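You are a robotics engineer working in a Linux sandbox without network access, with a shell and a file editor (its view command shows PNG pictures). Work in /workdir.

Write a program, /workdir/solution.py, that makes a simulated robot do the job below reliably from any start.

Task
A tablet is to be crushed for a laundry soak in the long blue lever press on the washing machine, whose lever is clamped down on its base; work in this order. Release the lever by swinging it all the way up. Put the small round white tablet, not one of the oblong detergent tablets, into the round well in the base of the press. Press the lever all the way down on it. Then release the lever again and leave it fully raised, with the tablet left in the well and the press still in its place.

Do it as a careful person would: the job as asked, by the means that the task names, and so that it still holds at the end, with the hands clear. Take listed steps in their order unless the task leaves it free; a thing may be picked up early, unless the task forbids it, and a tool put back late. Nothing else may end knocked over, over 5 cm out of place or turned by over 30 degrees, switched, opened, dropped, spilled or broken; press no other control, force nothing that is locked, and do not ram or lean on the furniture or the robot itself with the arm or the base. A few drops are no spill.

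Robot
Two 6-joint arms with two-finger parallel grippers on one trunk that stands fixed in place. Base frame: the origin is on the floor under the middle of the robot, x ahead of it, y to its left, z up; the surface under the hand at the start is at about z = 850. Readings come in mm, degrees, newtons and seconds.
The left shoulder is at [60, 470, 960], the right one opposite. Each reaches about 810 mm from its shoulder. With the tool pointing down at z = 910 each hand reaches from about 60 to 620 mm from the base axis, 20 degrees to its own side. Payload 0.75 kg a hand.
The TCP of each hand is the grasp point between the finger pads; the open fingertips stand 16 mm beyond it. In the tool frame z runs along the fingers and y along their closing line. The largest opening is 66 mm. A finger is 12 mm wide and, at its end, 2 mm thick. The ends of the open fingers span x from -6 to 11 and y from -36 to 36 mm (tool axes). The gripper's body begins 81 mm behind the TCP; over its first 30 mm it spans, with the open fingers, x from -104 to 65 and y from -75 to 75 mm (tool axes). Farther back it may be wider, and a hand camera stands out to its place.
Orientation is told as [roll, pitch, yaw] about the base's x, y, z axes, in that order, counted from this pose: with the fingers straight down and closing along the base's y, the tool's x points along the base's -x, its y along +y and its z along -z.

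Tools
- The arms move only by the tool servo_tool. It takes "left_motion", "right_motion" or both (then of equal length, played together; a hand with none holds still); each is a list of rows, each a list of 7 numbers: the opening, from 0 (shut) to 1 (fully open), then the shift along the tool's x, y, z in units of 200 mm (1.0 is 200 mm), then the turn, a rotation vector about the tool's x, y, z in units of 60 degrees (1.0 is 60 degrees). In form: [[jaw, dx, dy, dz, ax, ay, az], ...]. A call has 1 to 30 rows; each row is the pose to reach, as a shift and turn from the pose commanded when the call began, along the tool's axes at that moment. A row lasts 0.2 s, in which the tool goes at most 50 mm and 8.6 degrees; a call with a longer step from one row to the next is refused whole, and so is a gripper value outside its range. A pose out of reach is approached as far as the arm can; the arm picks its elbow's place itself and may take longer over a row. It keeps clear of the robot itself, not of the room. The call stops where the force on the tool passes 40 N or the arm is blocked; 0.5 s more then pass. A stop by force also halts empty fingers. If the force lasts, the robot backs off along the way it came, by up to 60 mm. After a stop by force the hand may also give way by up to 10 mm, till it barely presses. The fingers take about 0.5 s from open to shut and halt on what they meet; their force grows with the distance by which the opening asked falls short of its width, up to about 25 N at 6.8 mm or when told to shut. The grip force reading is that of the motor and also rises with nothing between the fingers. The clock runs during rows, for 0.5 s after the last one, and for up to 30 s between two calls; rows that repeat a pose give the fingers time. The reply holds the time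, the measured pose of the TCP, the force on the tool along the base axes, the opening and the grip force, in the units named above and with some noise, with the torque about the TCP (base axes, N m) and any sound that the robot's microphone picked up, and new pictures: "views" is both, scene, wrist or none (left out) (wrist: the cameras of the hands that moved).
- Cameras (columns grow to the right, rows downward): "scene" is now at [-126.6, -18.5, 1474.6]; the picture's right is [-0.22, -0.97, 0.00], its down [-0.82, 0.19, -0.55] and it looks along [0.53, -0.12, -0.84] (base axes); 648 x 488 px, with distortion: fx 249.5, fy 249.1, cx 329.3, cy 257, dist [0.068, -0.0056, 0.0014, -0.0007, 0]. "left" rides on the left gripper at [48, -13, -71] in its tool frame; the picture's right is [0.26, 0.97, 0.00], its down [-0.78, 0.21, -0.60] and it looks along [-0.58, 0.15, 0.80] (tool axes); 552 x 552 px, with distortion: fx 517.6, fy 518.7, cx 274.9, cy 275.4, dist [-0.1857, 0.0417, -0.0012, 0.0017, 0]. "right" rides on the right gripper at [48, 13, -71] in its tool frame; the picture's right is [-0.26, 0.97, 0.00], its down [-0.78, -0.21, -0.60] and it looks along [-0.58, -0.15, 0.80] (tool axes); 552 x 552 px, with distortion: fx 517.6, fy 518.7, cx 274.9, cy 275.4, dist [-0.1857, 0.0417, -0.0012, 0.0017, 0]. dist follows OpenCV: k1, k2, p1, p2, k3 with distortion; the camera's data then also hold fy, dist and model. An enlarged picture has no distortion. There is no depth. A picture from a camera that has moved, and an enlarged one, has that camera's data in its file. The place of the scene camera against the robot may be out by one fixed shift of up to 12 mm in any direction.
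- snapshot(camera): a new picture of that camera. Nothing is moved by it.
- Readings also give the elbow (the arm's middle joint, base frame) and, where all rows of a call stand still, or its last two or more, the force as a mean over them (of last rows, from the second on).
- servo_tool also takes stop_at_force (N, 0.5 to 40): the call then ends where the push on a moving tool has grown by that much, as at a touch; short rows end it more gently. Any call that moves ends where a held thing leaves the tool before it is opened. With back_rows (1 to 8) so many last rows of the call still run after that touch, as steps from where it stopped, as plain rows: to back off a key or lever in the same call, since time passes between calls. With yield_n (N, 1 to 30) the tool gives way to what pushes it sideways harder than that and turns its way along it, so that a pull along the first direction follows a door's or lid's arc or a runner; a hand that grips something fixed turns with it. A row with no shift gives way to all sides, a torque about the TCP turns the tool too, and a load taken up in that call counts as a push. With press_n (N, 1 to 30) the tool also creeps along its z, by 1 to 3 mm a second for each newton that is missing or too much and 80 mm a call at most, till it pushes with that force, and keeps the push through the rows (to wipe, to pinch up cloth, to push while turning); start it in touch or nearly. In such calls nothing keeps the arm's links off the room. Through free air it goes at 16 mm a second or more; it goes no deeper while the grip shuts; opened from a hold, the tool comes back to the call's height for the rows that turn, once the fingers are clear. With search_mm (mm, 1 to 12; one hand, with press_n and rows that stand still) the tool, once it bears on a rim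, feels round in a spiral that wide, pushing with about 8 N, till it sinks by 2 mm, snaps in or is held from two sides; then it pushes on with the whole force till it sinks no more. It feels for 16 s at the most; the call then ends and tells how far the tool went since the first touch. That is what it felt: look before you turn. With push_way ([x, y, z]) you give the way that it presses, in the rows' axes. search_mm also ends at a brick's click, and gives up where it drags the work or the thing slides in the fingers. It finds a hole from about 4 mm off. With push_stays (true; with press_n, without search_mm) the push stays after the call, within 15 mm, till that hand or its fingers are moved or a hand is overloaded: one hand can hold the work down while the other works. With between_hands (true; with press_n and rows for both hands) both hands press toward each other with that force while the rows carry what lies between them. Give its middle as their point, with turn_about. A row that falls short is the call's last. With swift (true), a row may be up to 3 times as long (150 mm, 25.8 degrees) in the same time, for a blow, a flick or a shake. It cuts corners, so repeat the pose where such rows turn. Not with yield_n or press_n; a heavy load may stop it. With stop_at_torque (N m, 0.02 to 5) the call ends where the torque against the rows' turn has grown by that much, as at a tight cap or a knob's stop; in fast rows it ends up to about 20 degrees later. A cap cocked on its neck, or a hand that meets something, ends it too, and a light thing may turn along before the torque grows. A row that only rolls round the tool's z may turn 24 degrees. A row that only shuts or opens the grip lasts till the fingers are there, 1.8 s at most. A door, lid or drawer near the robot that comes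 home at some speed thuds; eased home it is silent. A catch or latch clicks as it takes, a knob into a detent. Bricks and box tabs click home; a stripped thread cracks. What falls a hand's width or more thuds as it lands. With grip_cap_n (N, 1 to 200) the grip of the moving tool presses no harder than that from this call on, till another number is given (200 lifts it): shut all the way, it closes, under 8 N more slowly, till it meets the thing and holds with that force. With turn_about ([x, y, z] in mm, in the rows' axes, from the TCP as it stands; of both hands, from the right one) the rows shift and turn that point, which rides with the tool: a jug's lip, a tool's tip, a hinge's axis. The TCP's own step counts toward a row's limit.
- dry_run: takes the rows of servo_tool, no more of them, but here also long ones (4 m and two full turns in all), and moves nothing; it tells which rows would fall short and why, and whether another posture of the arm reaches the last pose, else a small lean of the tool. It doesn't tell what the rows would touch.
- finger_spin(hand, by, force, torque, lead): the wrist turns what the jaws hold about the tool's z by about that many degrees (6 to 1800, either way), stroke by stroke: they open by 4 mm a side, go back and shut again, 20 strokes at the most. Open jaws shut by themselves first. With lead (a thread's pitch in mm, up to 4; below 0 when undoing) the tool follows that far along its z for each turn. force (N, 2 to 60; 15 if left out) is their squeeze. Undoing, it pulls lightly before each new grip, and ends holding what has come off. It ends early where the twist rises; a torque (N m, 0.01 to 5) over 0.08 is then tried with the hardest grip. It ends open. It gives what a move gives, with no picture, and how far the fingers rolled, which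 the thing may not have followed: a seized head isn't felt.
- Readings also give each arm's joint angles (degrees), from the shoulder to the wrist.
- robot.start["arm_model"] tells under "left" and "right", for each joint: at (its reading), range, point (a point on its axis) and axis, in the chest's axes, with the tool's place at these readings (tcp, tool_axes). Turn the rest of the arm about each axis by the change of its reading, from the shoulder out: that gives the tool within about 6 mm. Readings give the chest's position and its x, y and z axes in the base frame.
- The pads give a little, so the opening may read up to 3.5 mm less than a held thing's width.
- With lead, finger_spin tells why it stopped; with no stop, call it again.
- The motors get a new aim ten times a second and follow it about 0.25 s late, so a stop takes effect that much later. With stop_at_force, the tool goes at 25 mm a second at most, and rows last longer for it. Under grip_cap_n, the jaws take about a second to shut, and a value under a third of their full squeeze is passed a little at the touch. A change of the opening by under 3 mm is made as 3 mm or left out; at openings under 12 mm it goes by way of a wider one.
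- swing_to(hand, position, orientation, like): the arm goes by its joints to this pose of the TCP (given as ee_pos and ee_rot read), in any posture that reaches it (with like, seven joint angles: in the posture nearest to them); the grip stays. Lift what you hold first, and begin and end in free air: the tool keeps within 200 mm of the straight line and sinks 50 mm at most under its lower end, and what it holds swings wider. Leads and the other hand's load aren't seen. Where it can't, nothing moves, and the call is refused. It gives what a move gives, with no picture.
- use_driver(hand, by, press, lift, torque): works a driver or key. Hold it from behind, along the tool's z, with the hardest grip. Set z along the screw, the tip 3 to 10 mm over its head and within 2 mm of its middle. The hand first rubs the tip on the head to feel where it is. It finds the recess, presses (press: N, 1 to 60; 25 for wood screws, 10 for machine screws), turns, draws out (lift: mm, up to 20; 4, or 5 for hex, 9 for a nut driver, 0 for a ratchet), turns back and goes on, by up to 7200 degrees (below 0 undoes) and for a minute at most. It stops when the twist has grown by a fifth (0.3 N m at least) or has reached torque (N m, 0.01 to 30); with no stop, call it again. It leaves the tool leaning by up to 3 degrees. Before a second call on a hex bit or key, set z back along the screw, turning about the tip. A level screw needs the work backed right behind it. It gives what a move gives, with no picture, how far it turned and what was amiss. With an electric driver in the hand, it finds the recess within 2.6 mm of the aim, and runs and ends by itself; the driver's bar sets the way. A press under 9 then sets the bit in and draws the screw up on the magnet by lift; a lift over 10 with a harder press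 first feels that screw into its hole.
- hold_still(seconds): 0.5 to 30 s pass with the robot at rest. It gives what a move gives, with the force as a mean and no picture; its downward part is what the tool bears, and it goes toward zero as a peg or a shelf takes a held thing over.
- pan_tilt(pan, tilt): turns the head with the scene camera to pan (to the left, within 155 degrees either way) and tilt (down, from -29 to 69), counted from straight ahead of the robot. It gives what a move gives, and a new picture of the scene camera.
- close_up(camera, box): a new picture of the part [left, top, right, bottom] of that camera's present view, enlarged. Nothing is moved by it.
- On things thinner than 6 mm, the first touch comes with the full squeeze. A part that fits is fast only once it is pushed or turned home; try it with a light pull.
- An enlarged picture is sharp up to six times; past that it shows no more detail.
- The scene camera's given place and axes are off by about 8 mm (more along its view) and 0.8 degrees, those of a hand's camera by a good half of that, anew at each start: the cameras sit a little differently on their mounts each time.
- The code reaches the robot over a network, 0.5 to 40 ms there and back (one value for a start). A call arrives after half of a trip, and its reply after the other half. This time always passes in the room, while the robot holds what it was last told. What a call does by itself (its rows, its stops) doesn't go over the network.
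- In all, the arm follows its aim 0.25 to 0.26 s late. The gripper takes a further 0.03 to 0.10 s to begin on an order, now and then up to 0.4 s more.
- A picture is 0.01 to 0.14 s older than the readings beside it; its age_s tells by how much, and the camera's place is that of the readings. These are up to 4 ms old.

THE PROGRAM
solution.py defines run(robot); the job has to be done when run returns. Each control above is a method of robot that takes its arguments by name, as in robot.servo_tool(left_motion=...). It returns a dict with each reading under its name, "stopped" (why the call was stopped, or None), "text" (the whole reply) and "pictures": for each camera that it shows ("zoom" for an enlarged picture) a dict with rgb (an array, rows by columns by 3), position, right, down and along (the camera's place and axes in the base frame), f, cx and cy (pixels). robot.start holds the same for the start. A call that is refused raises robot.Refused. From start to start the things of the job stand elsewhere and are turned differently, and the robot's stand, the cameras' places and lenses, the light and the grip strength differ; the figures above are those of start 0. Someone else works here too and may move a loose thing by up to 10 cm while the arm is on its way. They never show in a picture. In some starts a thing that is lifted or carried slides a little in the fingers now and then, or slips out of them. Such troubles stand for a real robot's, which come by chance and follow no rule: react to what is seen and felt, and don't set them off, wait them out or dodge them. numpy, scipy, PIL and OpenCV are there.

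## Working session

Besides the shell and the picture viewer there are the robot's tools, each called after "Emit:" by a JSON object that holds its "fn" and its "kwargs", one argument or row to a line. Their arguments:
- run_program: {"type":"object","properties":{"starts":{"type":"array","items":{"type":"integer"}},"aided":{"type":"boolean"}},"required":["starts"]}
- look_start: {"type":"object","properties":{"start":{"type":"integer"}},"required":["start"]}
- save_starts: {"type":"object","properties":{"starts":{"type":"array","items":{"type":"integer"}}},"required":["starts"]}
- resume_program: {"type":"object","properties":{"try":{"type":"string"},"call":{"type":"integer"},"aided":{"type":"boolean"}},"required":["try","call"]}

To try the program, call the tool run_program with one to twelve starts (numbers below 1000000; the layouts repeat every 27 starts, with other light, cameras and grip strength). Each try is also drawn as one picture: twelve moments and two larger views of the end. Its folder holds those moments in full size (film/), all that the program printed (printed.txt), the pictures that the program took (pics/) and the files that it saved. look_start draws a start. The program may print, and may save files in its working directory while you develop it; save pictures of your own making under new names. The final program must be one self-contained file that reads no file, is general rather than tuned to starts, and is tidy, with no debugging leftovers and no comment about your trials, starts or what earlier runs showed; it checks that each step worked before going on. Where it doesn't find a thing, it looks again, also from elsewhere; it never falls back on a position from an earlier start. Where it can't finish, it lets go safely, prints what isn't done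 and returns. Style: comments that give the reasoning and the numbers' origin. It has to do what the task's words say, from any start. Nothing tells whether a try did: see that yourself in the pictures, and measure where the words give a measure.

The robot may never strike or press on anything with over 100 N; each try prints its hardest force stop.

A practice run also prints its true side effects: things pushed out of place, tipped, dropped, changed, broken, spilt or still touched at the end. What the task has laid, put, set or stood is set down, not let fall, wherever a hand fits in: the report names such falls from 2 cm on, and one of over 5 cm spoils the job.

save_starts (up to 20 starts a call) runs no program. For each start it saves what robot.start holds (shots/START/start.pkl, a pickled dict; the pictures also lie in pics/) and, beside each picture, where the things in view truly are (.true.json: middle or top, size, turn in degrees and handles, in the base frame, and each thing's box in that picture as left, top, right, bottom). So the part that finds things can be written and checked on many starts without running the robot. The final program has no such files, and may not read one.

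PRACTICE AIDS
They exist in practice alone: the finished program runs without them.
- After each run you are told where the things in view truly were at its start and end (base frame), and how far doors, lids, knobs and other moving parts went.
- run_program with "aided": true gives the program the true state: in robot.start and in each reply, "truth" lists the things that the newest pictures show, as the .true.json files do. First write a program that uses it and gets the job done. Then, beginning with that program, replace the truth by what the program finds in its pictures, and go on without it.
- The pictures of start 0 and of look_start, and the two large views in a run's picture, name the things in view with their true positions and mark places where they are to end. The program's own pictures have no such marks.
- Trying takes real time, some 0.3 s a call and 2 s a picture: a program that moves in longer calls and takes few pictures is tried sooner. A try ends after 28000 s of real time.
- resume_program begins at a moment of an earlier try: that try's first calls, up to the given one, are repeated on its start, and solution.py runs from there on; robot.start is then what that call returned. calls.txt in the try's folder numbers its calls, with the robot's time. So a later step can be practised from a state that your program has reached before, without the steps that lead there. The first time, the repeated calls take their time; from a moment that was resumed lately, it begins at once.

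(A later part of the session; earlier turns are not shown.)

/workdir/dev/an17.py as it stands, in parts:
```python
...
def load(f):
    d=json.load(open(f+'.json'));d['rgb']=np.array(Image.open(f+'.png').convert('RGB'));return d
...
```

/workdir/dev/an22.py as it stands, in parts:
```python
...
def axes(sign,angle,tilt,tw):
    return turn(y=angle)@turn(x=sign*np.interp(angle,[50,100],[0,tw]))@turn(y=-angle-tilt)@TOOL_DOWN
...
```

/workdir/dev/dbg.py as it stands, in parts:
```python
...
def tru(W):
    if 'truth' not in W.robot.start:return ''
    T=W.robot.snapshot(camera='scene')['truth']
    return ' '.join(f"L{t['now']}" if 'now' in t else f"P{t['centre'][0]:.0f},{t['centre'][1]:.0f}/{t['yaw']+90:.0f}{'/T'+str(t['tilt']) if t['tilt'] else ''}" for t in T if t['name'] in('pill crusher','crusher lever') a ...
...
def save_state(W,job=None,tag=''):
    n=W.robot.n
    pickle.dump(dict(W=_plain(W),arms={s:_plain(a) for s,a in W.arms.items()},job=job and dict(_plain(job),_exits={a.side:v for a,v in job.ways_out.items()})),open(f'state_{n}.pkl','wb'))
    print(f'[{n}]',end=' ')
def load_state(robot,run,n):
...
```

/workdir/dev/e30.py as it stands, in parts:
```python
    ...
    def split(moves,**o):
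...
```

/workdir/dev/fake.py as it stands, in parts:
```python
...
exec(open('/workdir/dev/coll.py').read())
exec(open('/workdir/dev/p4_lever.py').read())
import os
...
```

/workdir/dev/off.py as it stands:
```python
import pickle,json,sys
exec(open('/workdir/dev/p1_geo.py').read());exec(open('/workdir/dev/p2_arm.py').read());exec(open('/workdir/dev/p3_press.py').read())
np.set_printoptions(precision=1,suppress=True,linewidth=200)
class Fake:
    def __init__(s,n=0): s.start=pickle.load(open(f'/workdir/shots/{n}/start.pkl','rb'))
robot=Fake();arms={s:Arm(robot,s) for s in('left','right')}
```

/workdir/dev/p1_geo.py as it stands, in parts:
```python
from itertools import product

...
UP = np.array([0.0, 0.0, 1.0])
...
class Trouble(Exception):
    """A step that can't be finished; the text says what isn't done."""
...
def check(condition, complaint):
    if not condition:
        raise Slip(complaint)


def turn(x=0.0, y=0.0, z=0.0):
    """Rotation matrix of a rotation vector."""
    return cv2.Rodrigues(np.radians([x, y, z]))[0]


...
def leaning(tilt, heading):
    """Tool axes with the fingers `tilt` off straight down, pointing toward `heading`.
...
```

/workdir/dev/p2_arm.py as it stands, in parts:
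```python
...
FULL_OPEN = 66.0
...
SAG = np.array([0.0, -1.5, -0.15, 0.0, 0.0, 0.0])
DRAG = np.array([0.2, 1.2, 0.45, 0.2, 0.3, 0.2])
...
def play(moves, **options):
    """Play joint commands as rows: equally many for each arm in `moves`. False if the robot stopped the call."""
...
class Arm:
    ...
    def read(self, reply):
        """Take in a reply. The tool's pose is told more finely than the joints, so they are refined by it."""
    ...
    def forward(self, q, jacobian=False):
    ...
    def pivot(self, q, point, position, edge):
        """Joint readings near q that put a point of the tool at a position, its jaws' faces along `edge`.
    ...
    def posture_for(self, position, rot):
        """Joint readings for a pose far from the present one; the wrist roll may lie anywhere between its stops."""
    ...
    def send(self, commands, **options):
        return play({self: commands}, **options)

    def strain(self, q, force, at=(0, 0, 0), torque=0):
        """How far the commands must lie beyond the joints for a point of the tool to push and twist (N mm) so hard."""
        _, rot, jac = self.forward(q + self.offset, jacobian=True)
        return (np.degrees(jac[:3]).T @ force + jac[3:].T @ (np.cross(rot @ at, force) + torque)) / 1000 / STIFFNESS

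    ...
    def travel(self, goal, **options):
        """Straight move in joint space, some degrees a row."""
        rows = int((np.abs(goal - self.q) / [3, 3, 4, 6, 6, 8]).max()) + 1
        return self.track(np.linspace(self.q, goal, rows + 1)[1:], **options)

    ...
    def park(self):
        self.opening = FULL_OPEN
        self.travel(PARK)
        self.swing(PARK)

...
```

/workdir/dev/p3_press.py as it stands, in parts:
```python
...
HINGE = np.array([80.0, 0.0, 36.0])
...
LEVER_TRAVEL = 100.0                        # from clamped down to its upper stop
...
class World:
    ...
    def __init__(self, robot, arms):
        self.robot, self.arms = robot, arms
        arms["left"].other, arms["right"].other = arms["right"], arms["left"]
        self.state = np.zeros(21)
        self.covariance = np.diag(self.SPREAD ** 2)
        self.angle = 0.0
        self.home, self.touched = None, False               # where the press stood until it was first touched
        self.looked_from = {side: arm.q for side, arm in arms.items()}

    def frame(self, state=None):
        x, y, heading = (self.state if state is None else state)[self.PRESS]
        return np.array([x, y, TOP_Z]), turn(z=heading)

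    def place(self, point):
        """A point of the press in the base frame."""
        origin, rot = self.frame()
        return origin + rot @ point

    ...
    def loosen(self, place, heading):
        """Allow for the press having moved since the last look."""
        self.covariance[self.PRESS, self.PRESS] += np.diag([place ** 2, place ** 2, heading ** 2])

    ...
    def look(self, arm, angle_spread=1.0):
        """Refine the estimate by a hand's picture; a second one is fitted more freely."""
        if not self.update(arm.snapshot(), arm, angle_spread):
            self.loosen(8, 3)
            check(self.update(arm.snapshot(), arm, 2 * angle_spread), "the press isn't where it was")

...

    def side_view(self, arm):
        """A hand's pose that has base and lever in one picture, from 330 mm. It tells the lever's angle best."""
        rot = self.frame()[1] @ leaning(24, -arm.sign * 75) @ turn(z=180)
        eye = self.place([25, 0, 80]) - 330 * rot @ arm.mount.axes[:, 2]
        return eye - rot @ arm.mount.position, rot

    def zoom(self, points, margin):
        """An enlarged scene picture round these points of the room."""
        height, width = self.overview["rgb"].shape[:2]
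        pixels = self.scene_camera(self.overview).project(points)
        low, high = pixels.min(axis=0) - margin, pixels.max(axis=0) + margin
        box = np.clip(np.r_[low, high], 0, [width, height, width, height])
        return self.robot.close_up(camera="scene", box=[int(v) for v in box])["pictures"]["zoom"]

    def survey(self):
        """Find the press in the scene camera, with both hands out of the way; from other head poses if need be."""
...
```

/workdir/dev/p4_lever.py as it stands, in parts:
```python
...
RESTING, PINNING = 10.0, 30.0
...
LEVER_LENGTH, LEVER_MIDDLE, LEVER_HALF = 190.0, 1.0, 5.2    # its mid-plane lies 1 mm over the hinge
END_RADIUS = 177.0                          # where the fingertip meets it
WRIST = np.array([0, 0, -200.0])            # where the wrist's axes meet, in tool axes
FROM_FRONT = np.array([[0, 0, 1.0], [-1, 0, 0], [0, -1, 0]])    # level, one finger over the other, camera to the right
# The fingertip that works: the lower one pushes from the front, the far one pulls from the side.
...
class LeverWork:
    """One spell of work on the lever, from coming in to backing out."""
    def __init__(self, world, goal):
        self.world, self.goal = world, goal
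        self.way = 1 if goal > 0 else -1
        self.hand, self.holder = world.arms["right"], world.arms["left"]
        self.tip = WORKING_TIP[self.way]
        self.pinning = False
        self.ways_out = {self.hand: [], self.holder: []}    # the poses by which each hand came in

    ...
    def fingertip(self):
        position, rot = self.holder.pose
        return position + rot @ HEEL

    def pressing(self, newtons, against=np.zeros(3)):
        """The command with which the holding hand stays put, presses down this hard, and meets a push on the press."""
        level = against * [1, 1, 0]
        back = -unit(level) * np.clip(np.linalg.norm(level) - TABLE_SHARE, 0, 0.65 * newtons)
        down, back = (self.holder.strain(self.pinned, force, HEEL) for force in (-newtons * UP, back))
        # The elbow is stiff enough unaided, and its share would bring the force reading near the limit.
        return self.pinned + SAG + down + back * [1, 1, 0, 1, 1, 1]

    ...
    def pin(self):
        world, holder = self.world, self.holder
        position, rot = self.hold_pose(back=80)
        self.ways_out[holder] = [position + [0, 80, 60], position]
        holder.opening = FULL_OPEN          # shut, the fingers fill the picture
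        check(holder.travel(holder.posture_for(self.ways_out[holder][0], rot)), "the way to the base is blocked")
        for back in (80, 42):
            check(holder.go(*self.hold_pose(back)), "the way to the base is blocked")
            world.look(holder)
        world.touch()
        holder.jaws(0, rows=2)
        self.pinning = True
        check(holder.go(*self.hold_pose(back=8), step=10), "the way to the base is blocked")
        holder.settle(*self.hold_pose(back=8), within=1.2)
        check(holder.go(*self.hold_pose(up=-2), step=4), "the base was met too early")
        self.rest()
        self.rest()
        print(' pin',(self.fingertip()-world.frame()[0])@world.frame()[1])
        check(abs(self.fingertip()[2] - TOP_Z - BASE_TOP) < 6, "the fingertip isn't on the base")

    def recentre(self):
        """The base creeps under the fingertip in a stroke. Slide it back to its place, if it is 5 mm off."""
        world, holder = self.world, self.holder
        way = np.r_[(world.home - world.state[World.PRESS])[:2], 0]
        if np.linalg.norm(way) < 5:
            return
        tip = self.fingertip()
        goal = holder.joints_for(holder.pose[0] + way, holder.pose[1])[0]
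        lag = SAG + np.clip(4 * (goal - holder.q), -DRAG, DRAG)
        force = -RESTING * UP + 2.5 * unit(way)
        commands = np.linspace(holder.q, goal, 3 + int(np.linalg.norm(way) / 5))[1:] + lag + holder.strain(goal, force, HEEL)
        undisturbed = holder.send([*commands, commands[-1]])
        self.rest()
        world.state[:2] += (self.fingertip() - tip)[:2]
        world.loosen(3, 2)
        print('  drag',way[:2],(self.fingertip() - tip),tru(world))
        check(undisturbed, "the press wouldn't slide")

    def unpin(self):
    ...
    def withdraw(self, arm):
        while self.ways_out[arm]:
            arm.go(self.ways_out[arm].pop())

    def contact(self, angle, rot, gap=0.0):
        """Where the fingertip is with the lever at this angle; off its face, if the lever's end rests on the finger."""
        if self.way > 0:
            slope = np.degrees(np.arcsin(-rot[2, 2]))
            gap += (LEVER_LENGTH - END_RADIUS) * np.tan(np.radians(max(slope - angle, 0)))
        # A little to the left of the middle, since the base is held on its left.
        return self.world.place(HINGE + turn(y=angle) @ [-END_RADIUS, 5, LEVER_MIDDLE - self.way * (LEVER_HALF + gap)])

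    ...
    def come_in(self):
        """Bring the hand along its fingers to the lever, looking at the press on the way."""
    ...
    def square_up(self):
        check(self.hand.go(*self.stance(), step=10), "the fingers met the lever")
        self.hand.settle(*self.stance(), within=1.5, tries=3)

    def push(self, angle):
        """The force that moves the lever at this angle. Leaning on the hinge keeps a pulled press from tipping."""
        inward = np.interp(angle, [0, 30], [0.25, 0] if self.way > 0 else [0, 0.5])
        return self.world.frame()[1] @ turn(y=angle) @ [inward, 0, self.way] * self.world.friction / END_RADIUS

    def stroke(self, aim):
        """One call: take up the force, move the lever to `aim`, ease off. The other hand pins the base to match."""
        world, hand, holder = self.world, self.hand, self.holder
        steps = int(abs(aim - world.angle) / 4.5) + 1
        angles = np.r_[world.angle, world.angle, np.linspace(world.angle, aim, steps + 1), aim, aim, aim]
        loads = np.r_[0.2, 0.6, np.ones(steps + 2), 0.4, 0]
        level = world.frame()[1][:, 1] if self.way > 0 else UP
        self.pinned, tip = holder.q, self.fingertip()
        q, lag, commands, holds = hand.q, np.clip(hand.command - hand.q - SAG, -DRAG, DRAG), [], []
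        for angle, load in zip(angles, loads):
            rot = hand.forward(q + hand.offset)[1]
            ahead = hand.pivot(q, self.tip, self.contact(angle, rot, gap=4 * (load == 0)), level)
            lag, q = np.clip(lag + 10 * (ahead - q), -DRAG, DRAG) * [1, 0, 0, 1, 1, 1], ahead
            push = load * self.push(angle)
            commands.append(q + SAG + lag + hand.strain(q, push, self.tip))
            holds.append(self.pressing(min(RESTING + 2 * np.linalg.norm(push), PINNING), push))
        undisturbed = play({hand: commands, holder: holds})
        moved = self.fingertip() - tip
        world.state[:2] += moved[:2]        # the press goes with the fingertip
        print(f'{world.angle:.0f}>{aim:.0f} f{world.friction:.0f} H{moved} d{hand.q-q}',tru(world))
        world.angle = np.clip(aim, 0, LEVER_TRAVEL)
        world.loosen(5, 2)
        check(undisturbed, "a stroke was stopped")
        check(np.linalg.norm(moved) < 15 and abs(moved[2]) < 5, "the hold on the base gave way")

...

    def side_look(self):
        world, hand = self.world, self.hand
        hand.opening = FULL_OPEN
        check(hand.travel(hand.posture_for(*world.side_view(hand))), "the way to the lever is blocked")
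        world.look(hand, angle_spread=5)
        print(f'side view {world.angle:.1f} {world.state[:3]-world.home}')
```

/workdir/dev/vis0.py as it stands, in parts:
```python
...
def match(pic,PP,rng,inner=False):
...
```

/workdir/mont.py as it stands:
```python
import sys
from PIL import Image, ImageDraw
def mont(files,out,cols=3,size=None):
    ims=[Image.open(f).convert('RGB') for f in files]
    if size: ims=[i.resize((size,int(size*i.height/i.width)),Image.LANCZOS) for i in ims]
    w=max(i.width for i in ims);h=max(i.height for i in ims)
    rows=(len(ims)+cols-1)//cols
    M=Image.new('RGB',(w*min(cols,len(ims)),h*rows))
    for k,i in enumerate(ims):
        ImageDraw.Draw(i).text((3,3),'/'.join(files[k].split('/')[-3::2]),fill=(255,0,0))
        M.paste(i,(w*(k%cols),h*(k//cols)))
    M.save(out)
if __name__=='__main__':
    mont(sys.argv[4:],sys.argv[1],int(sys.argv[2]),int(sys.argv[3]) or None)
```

```bash
cd /workdir/dev; sed -n '/def work/,$p' p4_pinch.py; cat ../runs/067_start8/printed.txt | tail -30; cat ../runs/068_start8/printed.txt | tail -40;  cat ../runs/069_start8/printed.txt | tail -20; cat ../runs/070_start8/printed.txt | tail
```

```text
    def work(self):
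        """Stroke by stroke until the lever was pushed home (True) or the hands must change roles (False)."""
        world, way = self.world, self.way
        self.come_in()
        aim = world.angle
        for _ in range(14):
            if not self.pinning:
                self.face_base(80)
            self.face_lever()
            end, side, hold = self.stage()
            if side != self.holder.side:
                return False
            if hold != self.hold:
                self.unpin()
                self.hold = hold
                self.face_base(80)
            if not self.pinning:
                self.pin()
            self.recentre()
            if way * (aim - self.goal) > PAST_STOP[way > 0] - 2 and abs(self.goal - world.angle) < 3:
                return True
            self.pinch()
            aim = world.angle + way * min(STROKE, way * (end - world.angle))
            self.stroke(aim)
            self.let_go()
            # Only the holding hand sees the base of a high lever, and only when it has let go.
            if world.angle > 50:
                self.unpin()
        raise Slip("the lever hardly moves")

PAST_STOP = (4.0, 8.0)


def swing_lever(world, goal, force):
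    """Swing the lever to one of its stops and see that it is there. Returns the force that it took."""
    for _ in range(8):
        job = LeverWork(world, goal, force)
        try:
            try:
                pushed_home = job.work()
            finally:
                job.back_out()
                force = job.force
            world.look(job.hand, angle_spread=4)
            print(f'side view {world.angle:.1f} {world.state[:3]-world.home}',tru(world))
            job.hand.park()
            if pushed_home and abs(world.angle - goal) < 1.5:
                return force
        except Slip as slip:
            print(f"lever: {slip}; looking again")
            job.hand.park()
            world.survey()
    raise Trouble(f"the lever stands at {world.angle:.0f} degrees instead of {goal:.0f}")
 pin [48.7 27.5 12.7]
  drag [-11.6   2.7] [-13.6   2.7  -0.1] L-98.7 P491,2/4
[137] [140] 97>72 f3300 H[-1.7 -0.8 -0.1] d[-0.1 -0.1 -0.1 -0.4  0.3  0.2] L-73.5 P489,2/3
[]
[146] 72>38 f3300 H[-1.   0.2  0.2] d[-0.1  0.  -0.2 -0.5 -0.1  0.1] L-37.5 P488,2/3
[]
[150] stopped in row 14 (right hand): the force on the tool passed its limit at 51 N (the readings are from after the stop); the commanded pose is now the measured one
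38>-3 f3300 H[0.5 0.9 0. ] d[-1.7 -2.6 -0.8  2.9  1.  -2.9] L-10.7 P488,4/2
a stroke was stopped
38>14 f3300 H[-0.4  0.3  0. ] d[-0.1 -0.3 -0.  -0.4 -0.1 -0.2] L-15.2 P488,2/3
crusher lever:-15.2
0 [9.7 3.4 6.5] [-0.6 -0.7 -0.6  1.1 -0.  -1.2] crusher lever:-14.7 []
10 [-3.1 -4.5 13.6] [-0.6 -0.8 -0.6  0.4 -0.5 -1.1] crusher lever:-14.7 []
16 [ 1.5 -1.3 21.1] [-0.7 -0.9 -0.6 -0.2 -0.6 -0.8] crusher lever:-14.4 []
20 [-2.4 -4.2 22.8] [-0.7 -0.8 -0.8 -0.9 -0.6 -0.2] crusher lever:-13.8 []
23 [-2.3 -5.1 23. ] [-0.7 -0.6 -0.7 -1.4 -0.5  0.2] crusher lever:-12.4 []
26 [ 9.7  3.8 27.9] [-0.7 -0.4 -0.7 -1.7 -0.4  0.3] crusher lever:-11.4 []
29 [ 9.7  4.6 30.4] [-0.6 -0.4 -0.4 -1.8 -0.7  0.3] crusher lever:-10.8 []
32 [ 2.1 -0.7 31.5] [-0.6 -0.3 -0.5 -1.9 -0.6  0.3] crusher lever:-10.5 []
35 [-0.1 -1.7 33.2] [-0.6 -0.2 -0.5 -2.1 -0.6  0.4] crusher lever:-9.7 ['heard: crash']
38 [ 8.4  4.6 38.7] [-0.6 -0.2 -0.4 -2.1 -0.7  0.4] crusher lever:-9.6 []
stopped in row 2 (right hand): the force on the tool passed its limit at 40 N (the readings are from after the stop); the commanded pose is now the measured one
crusher lever:-9.5
side view 10.4 [-8.5  3.5  5.3]
[182]  pin [-39.4  18.8  26.6]
the fingertip isn't on the base
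------------------------------------------------------------------------------------------------------------------------------------------------------------------------------------------------------------------------------------------------------------------------------------------------------------------------------------------------------------------------------------------------------------------------------------------------------------------------------------------------------------------------------------------------------------------------------------------------------------------------------------------------------------------------------------------------------------------------------------------------------------------------------------------------------------------------------------------------------------------------------------------------------------------------------------------------------------------------------------------------------------------------------------------------------------------------------------------------------------------------------------------------------------------------------------------------------------------------------------------------------------------------------------------------------------------------------------------------------------------------------------------------------------------------------------------------------------------------------------------------------------------------------------------------------------------------------------------------------------------------------------------------------------------------------------------------------------------------------------------------------------------------------------------------------------------------------------------------------------------------------------------------------------------------------------------------------------------------------------------------------------------------------------------------------------------------------------------------------------------------------------------------------------------------------------------------------------------------------------------------------------------------------------------------------------------------------------------------------------------------------------------------------------------------------------------------------------------------------------------------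----------------------------------------------------------------------------------------------------
 pin [-44.5  20.3  11.1]
10>38 f3300 H[0.  0.1 0.1] d[-0.1 -0.1  0.2  0.4 -0.1 -0.2] L-37.4 P487,2/4
38>66 f3300 H[ 0.7  0.5 -0.1] d[-0.1  0.  -0.   0.6  0.1 -0.4] L-65.0 P489,2/4
66>92 f3300 H[-0.5  0.3  0. ] d[-0.   0.   0.1  0.2  0.1 -0.1] L-91.5 P491,3/4
the right hand can't reach [ 554.   26. 1099.]
 pin [-45.1  21.4  11.3]
11>38 f3300 H[ 0.4  0.6 -0.1] d[-0.1  0.   0.2  0.6 -0.1 -0.2] L-37.0 P488,2/4
38>66 f3300 H[1.  0.9 0.2] d[-0.   0.   0.2  0.7 -0.1 -0.3] L-63.7 P492,4/4
66>92 f3300 H[-0.9 -0.7 -0.3] d[-0.2  0.   0.6 -0.3 -0.2  0.6] L-89.3 P499,4/6
92>106 f3300 H[ 0.4  0.7 -0.1] d[ 0.2 -0.  -0.2  0.3  0.3 -0.1] L-100.0 P508,7/9
side view 101.3 [15.6  7.7  9.4]
the right hand can't reach [529.  20. 991.]
```

```bash
cd /workdir; ls runs/063*/ runs/064*/ runs/065*/ runs/066*/ | head -120; cat runs/064*/printed.txt | cut -c1-250 | tail -40; cat dev/e40.py dev/t_tab.py
```

```text
runs/063_start16/:
calls.txt
film
film.png
fit_01_scene.png
fit_02_right.png
look_01.pkl
look_02.pkl
pics
printed.txt
solution.py
tab.pkl
tab_150.png
tab_40.png
tab_90.png
tab_z.png
tab_z6.png

runs/063_start24/:
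calls.txt
film
film.png
fit_01_scene.png
fit_02_right.png
look_01.pkl
look_02.pkl
pics
printed.txt
solution.py
tab.pkl
tab_150.png
tab_40.png
tab_90.png
tab_z.png
tab_z6.png

runs/063_start3/:
calls.txt
film
film.png
fit_01_scene.png
fit_02_right.png
look_01.pkl
look_02.pkl
pics
printed.txt
solution.py
tab.pkl
tab_150.png
tab_40.png
tab_90.png
tab_z.png
tab_z6.png

runs/064_start8/:
calls.txt
film
film.png
fit_01_right.png
fit_02_right.png
look_01.pkl
look_02.pkl
pics
printed.txt
solution.py
state_113.pkl
state_89.pkl
tab_01.pkl
tab_01.png
tab_02.pkl
tab_02.png
tab_03.pkl
tab_03.png
tab_04.pkl
tab_04.png

runs/065_start8/:
calls.txt
film
film.png
pics
printed.txt
solution.py
tab_01.pkl
tab_01.png
tab_02.pkl
tab_02.png

runs/066_start8/:
calls.txt
film
film.png
pics
printed.txt
solution.py
tab_01.pkl
tab_01.png
tab_02.pkl
tab_02.png
tab_03.pkl
tab_03.png
tab_04.pkl
tab_04.png
tab_05.pkl
tab_05.png
0.7375116394324541 [ 496.  -112.3  866. ]
  sight 0.79 [ -21.7 -125.1   29. ] [ -21.1 -125.6   29.9]
  sight 0.79 [ -21.6 -125.1   29.9] [ -21.3 -125.3   29.9]
  down 4 [ 0.3 -0.1 -0.4] [1.4 2.4 9.8]
  grip 16.3 [ 0.5 -0.5 -0.5]
T[480.0, -118.0, 889.0]/1
[89] T[529.0, 10.0, 886.0]/1
  down 4 [0.8 1.4 3.6] [-8.7 -8.4  7.6]
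T[534.0, 8.0, 869.0]/0
  sight 0.68 [31.4  6.5 16. ] [30.8  6.3 10.4]
  sight 0.68 [31.4  6.5 16. ] [30.9  6.2 11.6]
[113] 
def run(robot):
    W,j=load_state(robot,'061_start8',71);R=W.arms['right']
    try:
        R.park();near=W.place([0,-130,13]);cam=W.scene_camera(W.zoom([near],54))
        s,p=seek_tablet(cam,near,130,[13]);print(s,p)
        t=TabletWork(W);t.pick(p-3*UP);print(trutab(W));save_state(W)
        t.hand.go(*t.pose(W.place(WELL),23),step=12);W.look(R);print(trutab(W))
        t.put(W.place(WELL));print(trutab(W));R.jaws(66);t.sight(W.place(WELL),20,[13]);W.look(R);t.sight(W.place(WELL),20,[13])
        R.go(R.pose[0]-80*R.pose[1][:,2]);R.park();save_state(W)
    except Slip as e:print(e)
exec(open('off.py').read());exec(open('p5_tablet.py').read())
import pickle,glob,time
np.set_printoptions(precision=2,suppress=True)
for f in sorted(glob.glob('../runs/063*/tab.pkl')):
    D=pickle.load(open(f,'rb'));O=D['P'][0];T=D['T']
    cam=Camera(D['zoom']).nudged(D['state'][3:9]);t=time.time()
    s,p=seek_tablet(cam,O+[0,-130,0],130,[13]);print(f,'scene',round(s,2),p-O,round(time.time()-t,1))
    for L in D['looks']:
        cam=Camera(L['pic'],L['pos'],L['axes']);t=time.time()
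        print('   ',[round(seek_tablet(cam,O+[-10,-120,0],30,[h])[0],2) for h in range(0,40,4)],seek_tablet(cam,O+[-10,-120,0],30,range(0,40,4))[1]-O,round(time.time()-t,1))
```

View /workdir/start0/pics/000_scene.png

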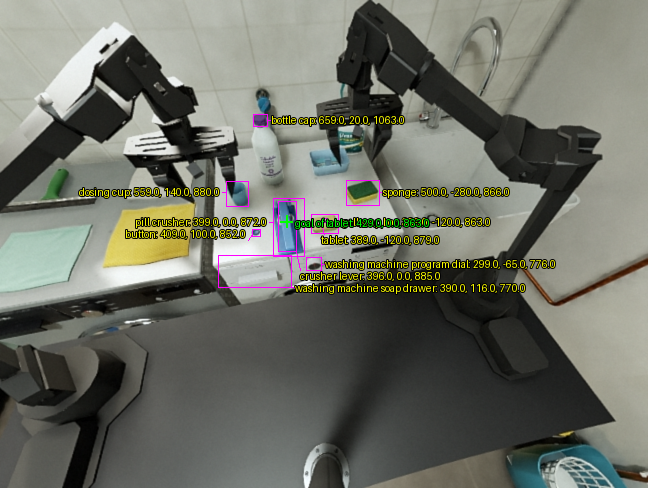

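```bash
cd /workdir; python mont.py /tmp/m.png 3 500 runs/064_start8/tab_01.png runs/064_start8/tab_02.png runs/064_start8/tab_03.png runs/063_start3/tab_z.png runs/063_start16/tab_z6.png runs/066_start8/tab_05.png; python -c "
import json;print(json.dumps(json.load(open('shots/8/pics/000_scene.true.json')))[:3000])" 2>&1 || ls shots/8 shots/8/pics
```

```text
{"time_s": 0.0, "things": [{"name": "crusher lever", "centre": [487.0, 3.0, 885.0], "handles": [[405.0, 3.0, 888.0]], "moves": "turns", "axis": [0.0, -1.0, 0.0], "pivot": [570.0, 3.0, 886.0], "now": 0.0, "shut_open": [-100.0, 0.0], "box": [323, 247, 333, 292]}, {"name": "tablet", "centre": [480.0, -117.0, 879.0], "size": [18.0, 18.0, 6.0], "yaw": 90.0, "tilt": 0, "foot_top_z": [876.0, 882.0]}, {"name": "pill crusher", "top": [520.0, 3.0, 863.0], "size": [40.0, 40.0], "yaw": -90.0}, {"name": "gall soap bar", "centre": [480.0, -117.0, 863.0], "size": [82.0, 54.0, 26.0], "yaw": 90.0, "tilt": 0, "foot_top_z": [850.0, 876.0], "box": [350, 265, 374, 280]}, {"name": "button", "centre": [500.0, 103.0, 852.0], "size": [26.0, 26.0, 4.0], "yaw": 90.0, "tilt": 0, "foot_top_z": [850.0, 854.0], "box": [296, 267, 304, 274]}, {"name": "pill crusher", "centre": [490.0, 3.0, 872.0], "size": [75.0, 200.0, 45.0], "yaw": -90.0, "tilt": 0, "foot_top_z": [850.0, 895.0], "box": [316, 246, 339, 295]}, {"name": "washing machine program dial", "centre": [349.0, -115.0, 776.0], "handles": [[347.0, -115.0, 776.0]], "moves": "turns", "axis": [1.0, 0.0, 0.0], "pivot": [359.0, -115.0, 776.0], "now": -0.0, "shut_open": [0.0, 315.0], "box": [355, 312, 371, 325]}, {"name": "washing machine soap drawer", "centre": [440.0, 66.0, 770.0], "handles": [[335.0, 70.0, 751.0]], "moves": "slides", "axis": [-1.0, 0.0, 0.0], "now": 0.0, "shut_open": [0.0, 200.0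], "box": [275, 306, 340, 329]}, {"name": "tumble dryer start button", "centre": [337.0, 255.0, 760.0], "handles": [[335.0, 255.0, 760.0]], "moves": "slides", "axis": [1.0, 0.0, 0.0], "now": -0.0, "shut_open": [0.0, 2.0]}, {"name": "washing machine power button", "centre": [357.0, -270.0, 760.0], "handles": [[355.0, -270.0, 760.0]], "moves": "slides", "axis": [1.0, 0.0, 0.0], "now": -0.0, "shut_open": [0.0, 2.0]}]}
```

View /tmp/m.png

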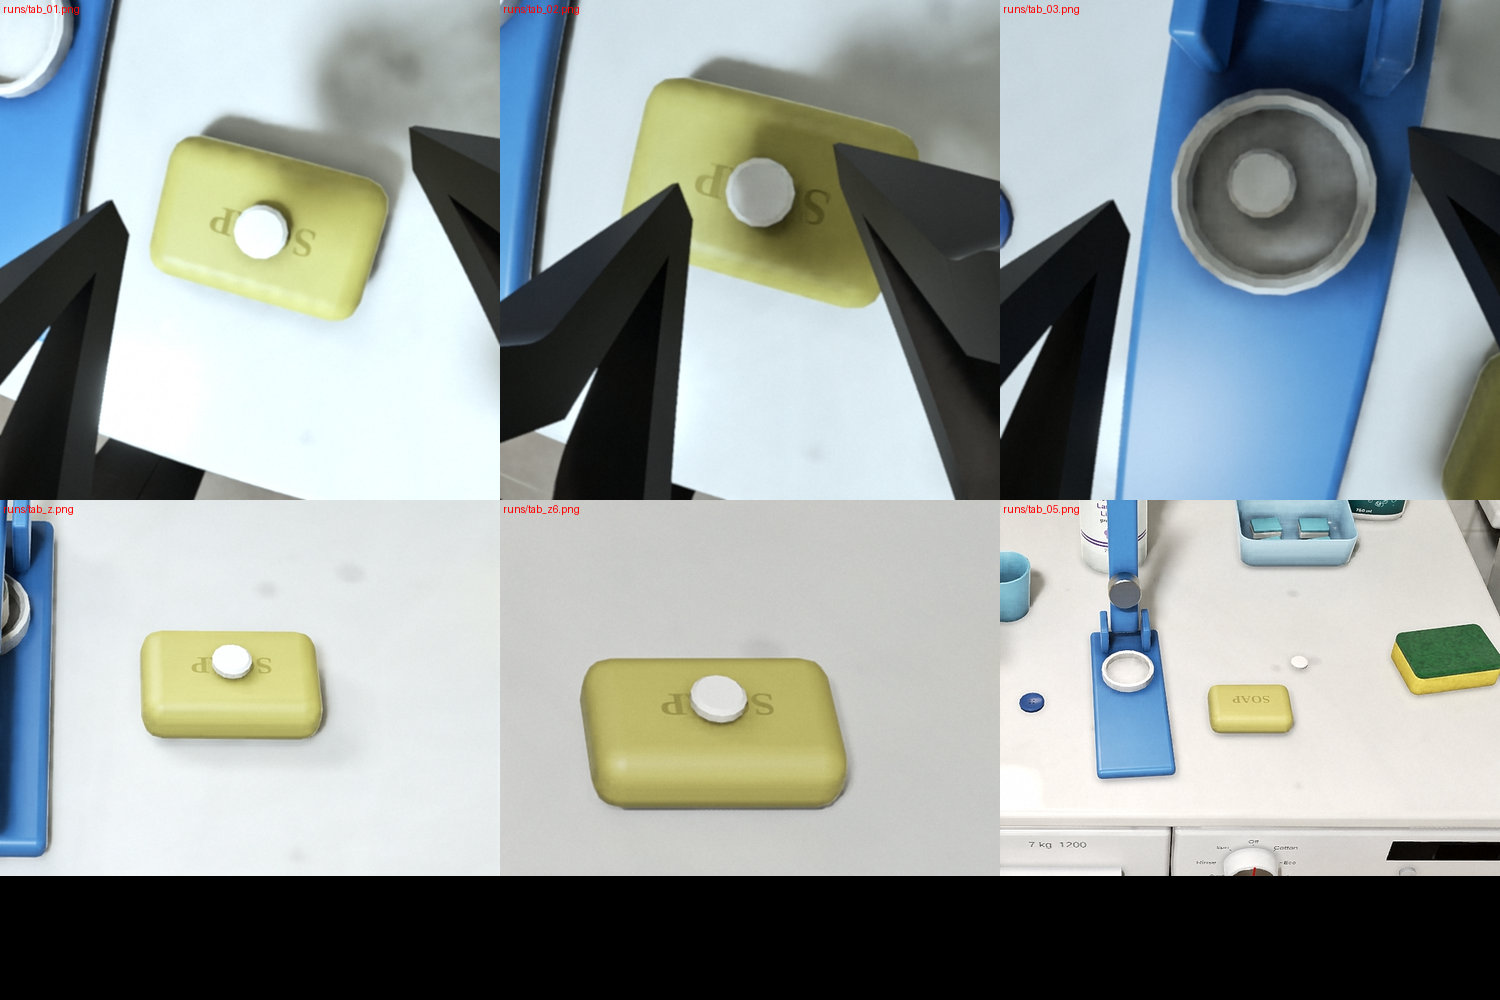

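```bash
cd /workdir/dev; cp p4_lever.py p4_v1.py; cp p5_tablet.py p5_v1.py; python - <<'E'
s=open('p4_lever.py').read()
a=s.index('    def stroke(self, aim):');
new='''    def felt_angle(self):
        """The lever's angle by the fingertip that bears on it."""
        (position, rot), (origin, frame) = self.hand.pose, self.world.frame()
        x, _, z = (position + rot @ self.tip - origin) @ frame - HINGE
        return np.degrees(np.arctan2(z, -x) - np.arcsin((LEVER_MIDDLE - self.way * LEVER_HALF) / np.hypot(x, z)))

    def drive(self, angles, loads):
        """One call: the fingertip goes through these angles with these shares of the push, and the hold to match."""
        world, hand, holder = self.world, self.hand, self.holder
        level = world.frame()[1][:, 1] if self.way > 0 else UP
        commands, holds, tip = [], [], self.fingertip()
        for angle, load in zip(angles, loads):
            rot = hand.forward(self.aimed + hand.offset)[1]
            ahead = hand.pivot(self.aimed, self.tip, self.contact(angle, rot, gap=4 * (load == 0)), level)
            self.lag = np.clip(self.lag + 10 * (ahead - self.aimed), -DRAG, DRAG) * [1, 0, 0, 1, 1, 1]
            self.aimed, push = ahead, load * self.push(angle)
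            commands.append(ahead + SAG + self.lag + hand.strain(ahead, push, self.tip))
            holds.append(self.pressing(min(RESTING + 2 * np.linalg.norm(push), PINNING), push))
        undisturbed = play({hand: commands, holder: holds})
        moved = self.fingertip() - tip
        world.state[:2] += moved[:2]        # the press goes with the fingertip
        world.angle = np.clip(self.felt_angle() if loads[-1] == 1 else world.angle, 0, LEVER_TRAVEL)
        if loads[-1]==1:say(f'>{angles[-1]:.1f} felt {self.felt_angle():.2f} f{world.friction:.0f} H{moved} F{np.linalg.norm(hand.force):.0f},{np.linalg.norm(holder.force):.0f}',tru(world),heard(hand))
        check(undisturbed, "a stroke was stopped")
        check(np.linalg.norm(moved) < 15 and abs(moved[2]) < 6, "the hold on the base gave way")

    def stroke(self, aim):
        """Take up the force and move the lever to `aim`. By how much it falls short tells the hinge's friction."""
        world, hand = self.world, self.hand
        self.square_up()
        self.pinned, self.aimed, self.lag = self.holder.q, hand.q, hand.command - hand.q - SAG
        angles = np.linspace(world.angle, aim, int(abs(aim - world.angle) / 4.5) + 2)
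        world.loosen(5, 2)
        self.drive([world.angle, world.angle, *angles], [0.2, 0.6, *np.ones(len(angles))])
        return self.way * (aim - world.angle) / GIVE * END_RADIUS

    def ease_off(self):
        self.drive([self.world.angle] * 2, [0.4, 0])

    def press_home(self, aim):
        """Go on down in small steps until the lever no longer follows."""
        world, short = self.world, 0.0
        while aim > -6:
            before, step = world.angle, 2.0 if world.angle > self.goal + 6 else PRESS_STEP
            aim -= step
            self.drive([aim] * 2, [1, 1])
            if 'crash' in self.hand.reply['text']:return
            if before - world.angle < 0.4 * step and world.angle < self.goal + 2.5:
                short += 1
                if short >= STALLS: return

    def leave(self):
        """Draw the fingers away from the lever."""
        position, rot = self.hand.pose
        if self.world.angle < 20:
            self.ways_out[self.hand] = [position + 40 * UP]
        else:
            self.ways_out[self.hand] = [position - 80 * rot[:, 2] + 30 * UP, position - 35 * rot[:, 2]]
        self.withdraw(self.hand)

    def work(self):
        world = self.world
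        self.pin()
        self.recentre()
        self.come_in()
        mark(world, self)
        for aim in WAYPOINTS[::self.way]:
            if self.way * (aim - world.angle) > 10:
                world.friction = np.clip(world.friction + 0.7 * self.stroke(aim), *FRICTION_RANGE)
                self.ease_off()
        if self.way > 0:
            self.stroke(LEVER_TRAVEL + 5)
        else:
            mark(world, self)
            aim = min(self.goal + 10, world.angle - 3)
            self.stroke(aim)
            self.press_home(aim)
        self.ease_off()
        self.leave()
        world.side_look()
        self.recentre()
        self.unpin()

    def back_out(self):
        """Take both hands away from wherever they are, unloaded first."""
        with suppress(Slip):
            if self.ways_out[self.hand]:
                self.hand.send([self.hand.q + SAG] * 2)
                self.leave()
        with suppress(Slip):
            self.unpin()


def swing_lever(world, goal):
    """Swing the lever up to its stop or down to where it meets the tablet, and see that it is there."""
    for _ in range(6):
        job = LeverWork(world, goal)
        try:
            job.work()
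            if job.way * (goal - world.angle) < 1.2:
                return
        except Slip as slip:
            print(f"lever: {slip}; looking again")
            job.back_out()
            world.start_over()
    raise Trouble(f"the lever stands at {world.angle:.0f} degrees instead of {goal:.0f}")

'''
s=s[:a]+new
s=s.replace("self.way = 1 if goal > 0 else -1","self.way = 1 if goal == LEVER_TRAVEL else -1")
s=s.replace("        self.pinning = False\n        self.ways_out","        self.pinning, self.pinned = False, None             # the holder's joints as it bears on the base\n        self.aimed, self.lag = None, None                   # where a stroke has the working joints, and their friction\n        self.ways_out")
s=s.replace("WRIST = np.array([0, 0, -200.0])            # where the wrist's axes meet, in tool axes\n","""WAYPOINTS = (38, 72)                        # the wrist alone takes the fingertip through about 35 degrees
FRICTION_RANGE = (1500, 4300)
GIVE = 0.47                                 # degrees by which the lever trails its aim for each newton missing
PRESS_STEP = 0.7
STALLS = 99
""")
s=s.replace("print(' pin',(self.fingertip()-world.frame()[0])@world.frame()[1])","say('pin',(self.fingertip()-world.frame()[0])@world.frame()[1])")
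s=s.replace("print('  drag',way[:2],(self.fingertip() - tip),tru(world))","say('drag',way[:2],(self.fingertip() - tip),tru(world))")
open('p4_lever.py','w').write(s)

s=open('p3_press.py').read()
a=s.index('    def side_view(self, arm):');b=s.index('    def zoom(self')
s=s[:a]+'''    def side_look(self):
        """Look with base and lever in one picture, from 330 mm to the side: that tells the lever's angle best."""
        hand = self.arms["right"]
        rot = self.frame()[1] @ leaning(24, 75) @ turn(z=180)
        eye = self.place([25, 0, 80]) - 330 * rot @ hand.mount.axes[:, 2]
        hand.opening = FULL_OPEN
        check(hand.travel(hand.posture_for(eye - rot @ hand.mount.position, rot)), "the way to the side view is blocked")
        self.look(hand, angle_spread=5)
        say(f'side view {self.angle:.1f} {self.state[:3]-self.home}',tru(self))

'''+s[b:]
s=s.rstrip()+'''

    def start_over(self):
        """Park both hands and find the press and its lever anew."""
        for _ in range(3):
            for arm in self.arms.values():
                arm.park()
            self.survey()
            with suppress(Slip):
                return self.side_look()
        raise Trouble("the press isn't to be seen from the side")
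'''
s=s.replace("        self.angle = 0.0\n","        self.angle, self.friction = 0.0, 3000.0             # the lever's angle; N mm that its hinge takes\n")
open('p3_press.py','w').write(s)
s=open('p1_geo.py').read()
s=s.replace("from itertools import product","from contextlib import suppress\nfrom itertools import product")
open('p1_geo.py','w').write(s)
s=open('dbg.py').read()
s+='''
def say(*a):print(*a)
def heard(a):return ' '.join(l for l in a.reply['text'].split('\\n') if 'heard' in l)
def mark(W,j=None):
    if isinstance(W.robot,Counted):save_state(W,j)
'''
open('dbg.py','w').write(s)
E
cat > e45.py <<'E'
def run(robot):
    W,j=load_state(robot,'067_start8',150);j.goal=10.5;W.friction=3300
    try:
        j.stroke(20);j.press_home(20)
    except Slip as e:print(e)
E
./mk.sh p1_geo.py p2_arm.py p3_press.py p4_lever.py p5_tablet.py dbg.py e45.py
```

```text
(no output)
```

Emit:
{"fn": "resume_program", "kwargs": {
  "try": "067_start8",
  "call": 150,
  "aided": true
}}

```text
start 8: the program ran to its end; ended at 226 s after 31 calls; force stops 0; side effects: tablet broken; pill crusher is still touched; crusher lever is still touched; picture: runs/071_start8/film.png
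truly, at the start (base frame, mm): crusher lever middle [487.0, 3.0, 885.0], turned to 0.0 degrees (shut -100.0, open 0.0); tablet middle [480.0, -117.0, 879.0], turned 90.0 degrees; pill crusher top [520.0, 3.0, 863.0], turned -90.0 degrees; gall soap bar middle [480.0, -117.0, 863.0], turned 90.0 degrees; button middle [500.0, 103.0, 852.0], turned 90.0 degrees; pill crusher middle [490.0, 3.0, 872.0], turned -90.0 degrees; washing machine program dial middle [349.0, -115.0, 776.0], turned to -0.0 degrees (shut 0.0, open 315.0); washing machine soap drawer middle [440.0, 66.0, 770.0], slid to 0.0 (shut 0.0, open 200.0); tumble dryer start button middle [337.0, 255.0, 760.0], slid to -0.0 (shut 0.0, open 2.0); washing machine power button middle [357.0, -270.0, 760.0], slid to -0.0 (shut 0.0, open 2.0)
truly, at the end (base frame, mm): crusher lever middle [486.0, 2.0, 900.0], turned to -9.9 degrees (shut -100.0, open 0.0); tablet middle [-10673.0, 58746.0, -59997.0], turned 92.0 degrees; pill crusher top [517.0, 4.0, 863.0], turned -87.0 degrees; pill crusher middle [487.0, 2.0, 872.0], turned -87.0 degrees; button middle [500.0, 103.0, 852.0], turned 90.0 degrees; washing machine soap drawer middle [440.0, 66.0, 770.0], slid to 0.0 (shut 0.0, open 200.0); gall soap bar middle [478.0, -109.0, 863.0], turned 90.0 degrees; dosing cup middle [650.0, 143.0, 880.0], turned 90.0 degrees; washing machine program dial middle [349.0, -115.0, 776.0], turned to -0.0 degrees (shut 0.0, open 315.0); laundry liquid bottle middle [750.0, 23.0, 959.0], turned -90.0 degrees; bottle cap middle [750.0, 23.0, 1063.0], turned -90.0 degrees; cleaning cloth middle [518.0, 352.0, 853.0], its own corners [[629.0, 238.0, 854.0], [634.0, 455.0, 853.0], [414.0, 462.0, 854.0], [409.0, 244.0,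 853.0]], 100% lying open; detergent tablet middle [791.0, -167.0, 861.0], turned 96.0 degrees; tablet tub middle [770.0, -197.0, 872.0], turned 90.0 degrees; sponge middle [550.0, -330.0, 866.0]; detergent tablet middle [791.0, -227.0, 861.0], turned 90.0 degrees
truly, parts that move: crusher lever turns from -100 (shut) to 0 (open) degrees: 0 at the start, -37.4 to 0 on the way, -9.9 at the end; washing machine program dial turns from 0 (shut) to 315 (open) degrees: -0 at the start, -0 to -0 on the way, -0 at the end; washing machine soap drawer slides from 0 (shut) to 200 (open) mm: 0 at the start, 0 to 0 on the way, 0 at the end; tumble dryer start button slides from 0 (shut) to 2 (open) mm: -0 at the start, -0 to -0 on the way, -0 at the end; washing machine power button slides from 0 (shut) to 2 (open) mm: -0 at the start, -0 to -0 on the way, -0 at the end
>20.0 felt 21.79 f3300 H[ 0.1  0.1 -0.6] F22,31 L-21.6 P488,2/3 
>18.0 felt 19.51 f3300 H[-0.1 -0.   0. ] F21,31 L-19.4 P488,2/3 
>16.0 felt 17.68 f3300 H[-0.   0.1  0. ] F26,31 L-17.5 P488,2/3 
>14.0 felt 15.48 f3300 H[-0.1 -0.   0. ] F22,31 L-15.2 P488,2/3 
>13.3 felt 14.54 f3300 H[0. 0. 0.] F25,31 L-14.3 P488,2/3 
>12.6 felt 13.69 f3300 H[-0.1 -0.   0. ] F26,31 L-13.4 P488,2/3 
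>11.9 felt 13.04 f3300 H[0. 0. 0.] F29,31 L-12.8 P488,2/3 
>11.2 felt 12.24 f3300 H[ 0.  0. -0.] F25,32 L-11.9 P488,2/3 
>10.5 felt 11.53 f3300 H[0. 0. 0.] F26,31 L-11.2 P488,2/3 
>9.8 felt 11.21 f3300 H[-0.1 -0.   0. ] F22,30 L-10.9 P487,2/3 
>9.1 felt 10.86 f3300 H[0. 0. 0.] F21,31 L-10.6 P487,2/3 
>8.4 felt 10.80 f3300 H[0. 0. 0.] F24,30 L-10.5 P487,2/3 
>7.7 felt 10.68 f3300 H[-0.1 -0.   0. ] F24,30 L-10.3 P487,2/3 
>7.0 felt 10.55 f3300 H[0. 0. 0.] F24,31 L-10.3 P487,2/3 
>6.3 felt 10.17 f3300 H[-0.2 -0.  -0.1] F23,31 L-9.9 P487,2/3 heard: crash
```

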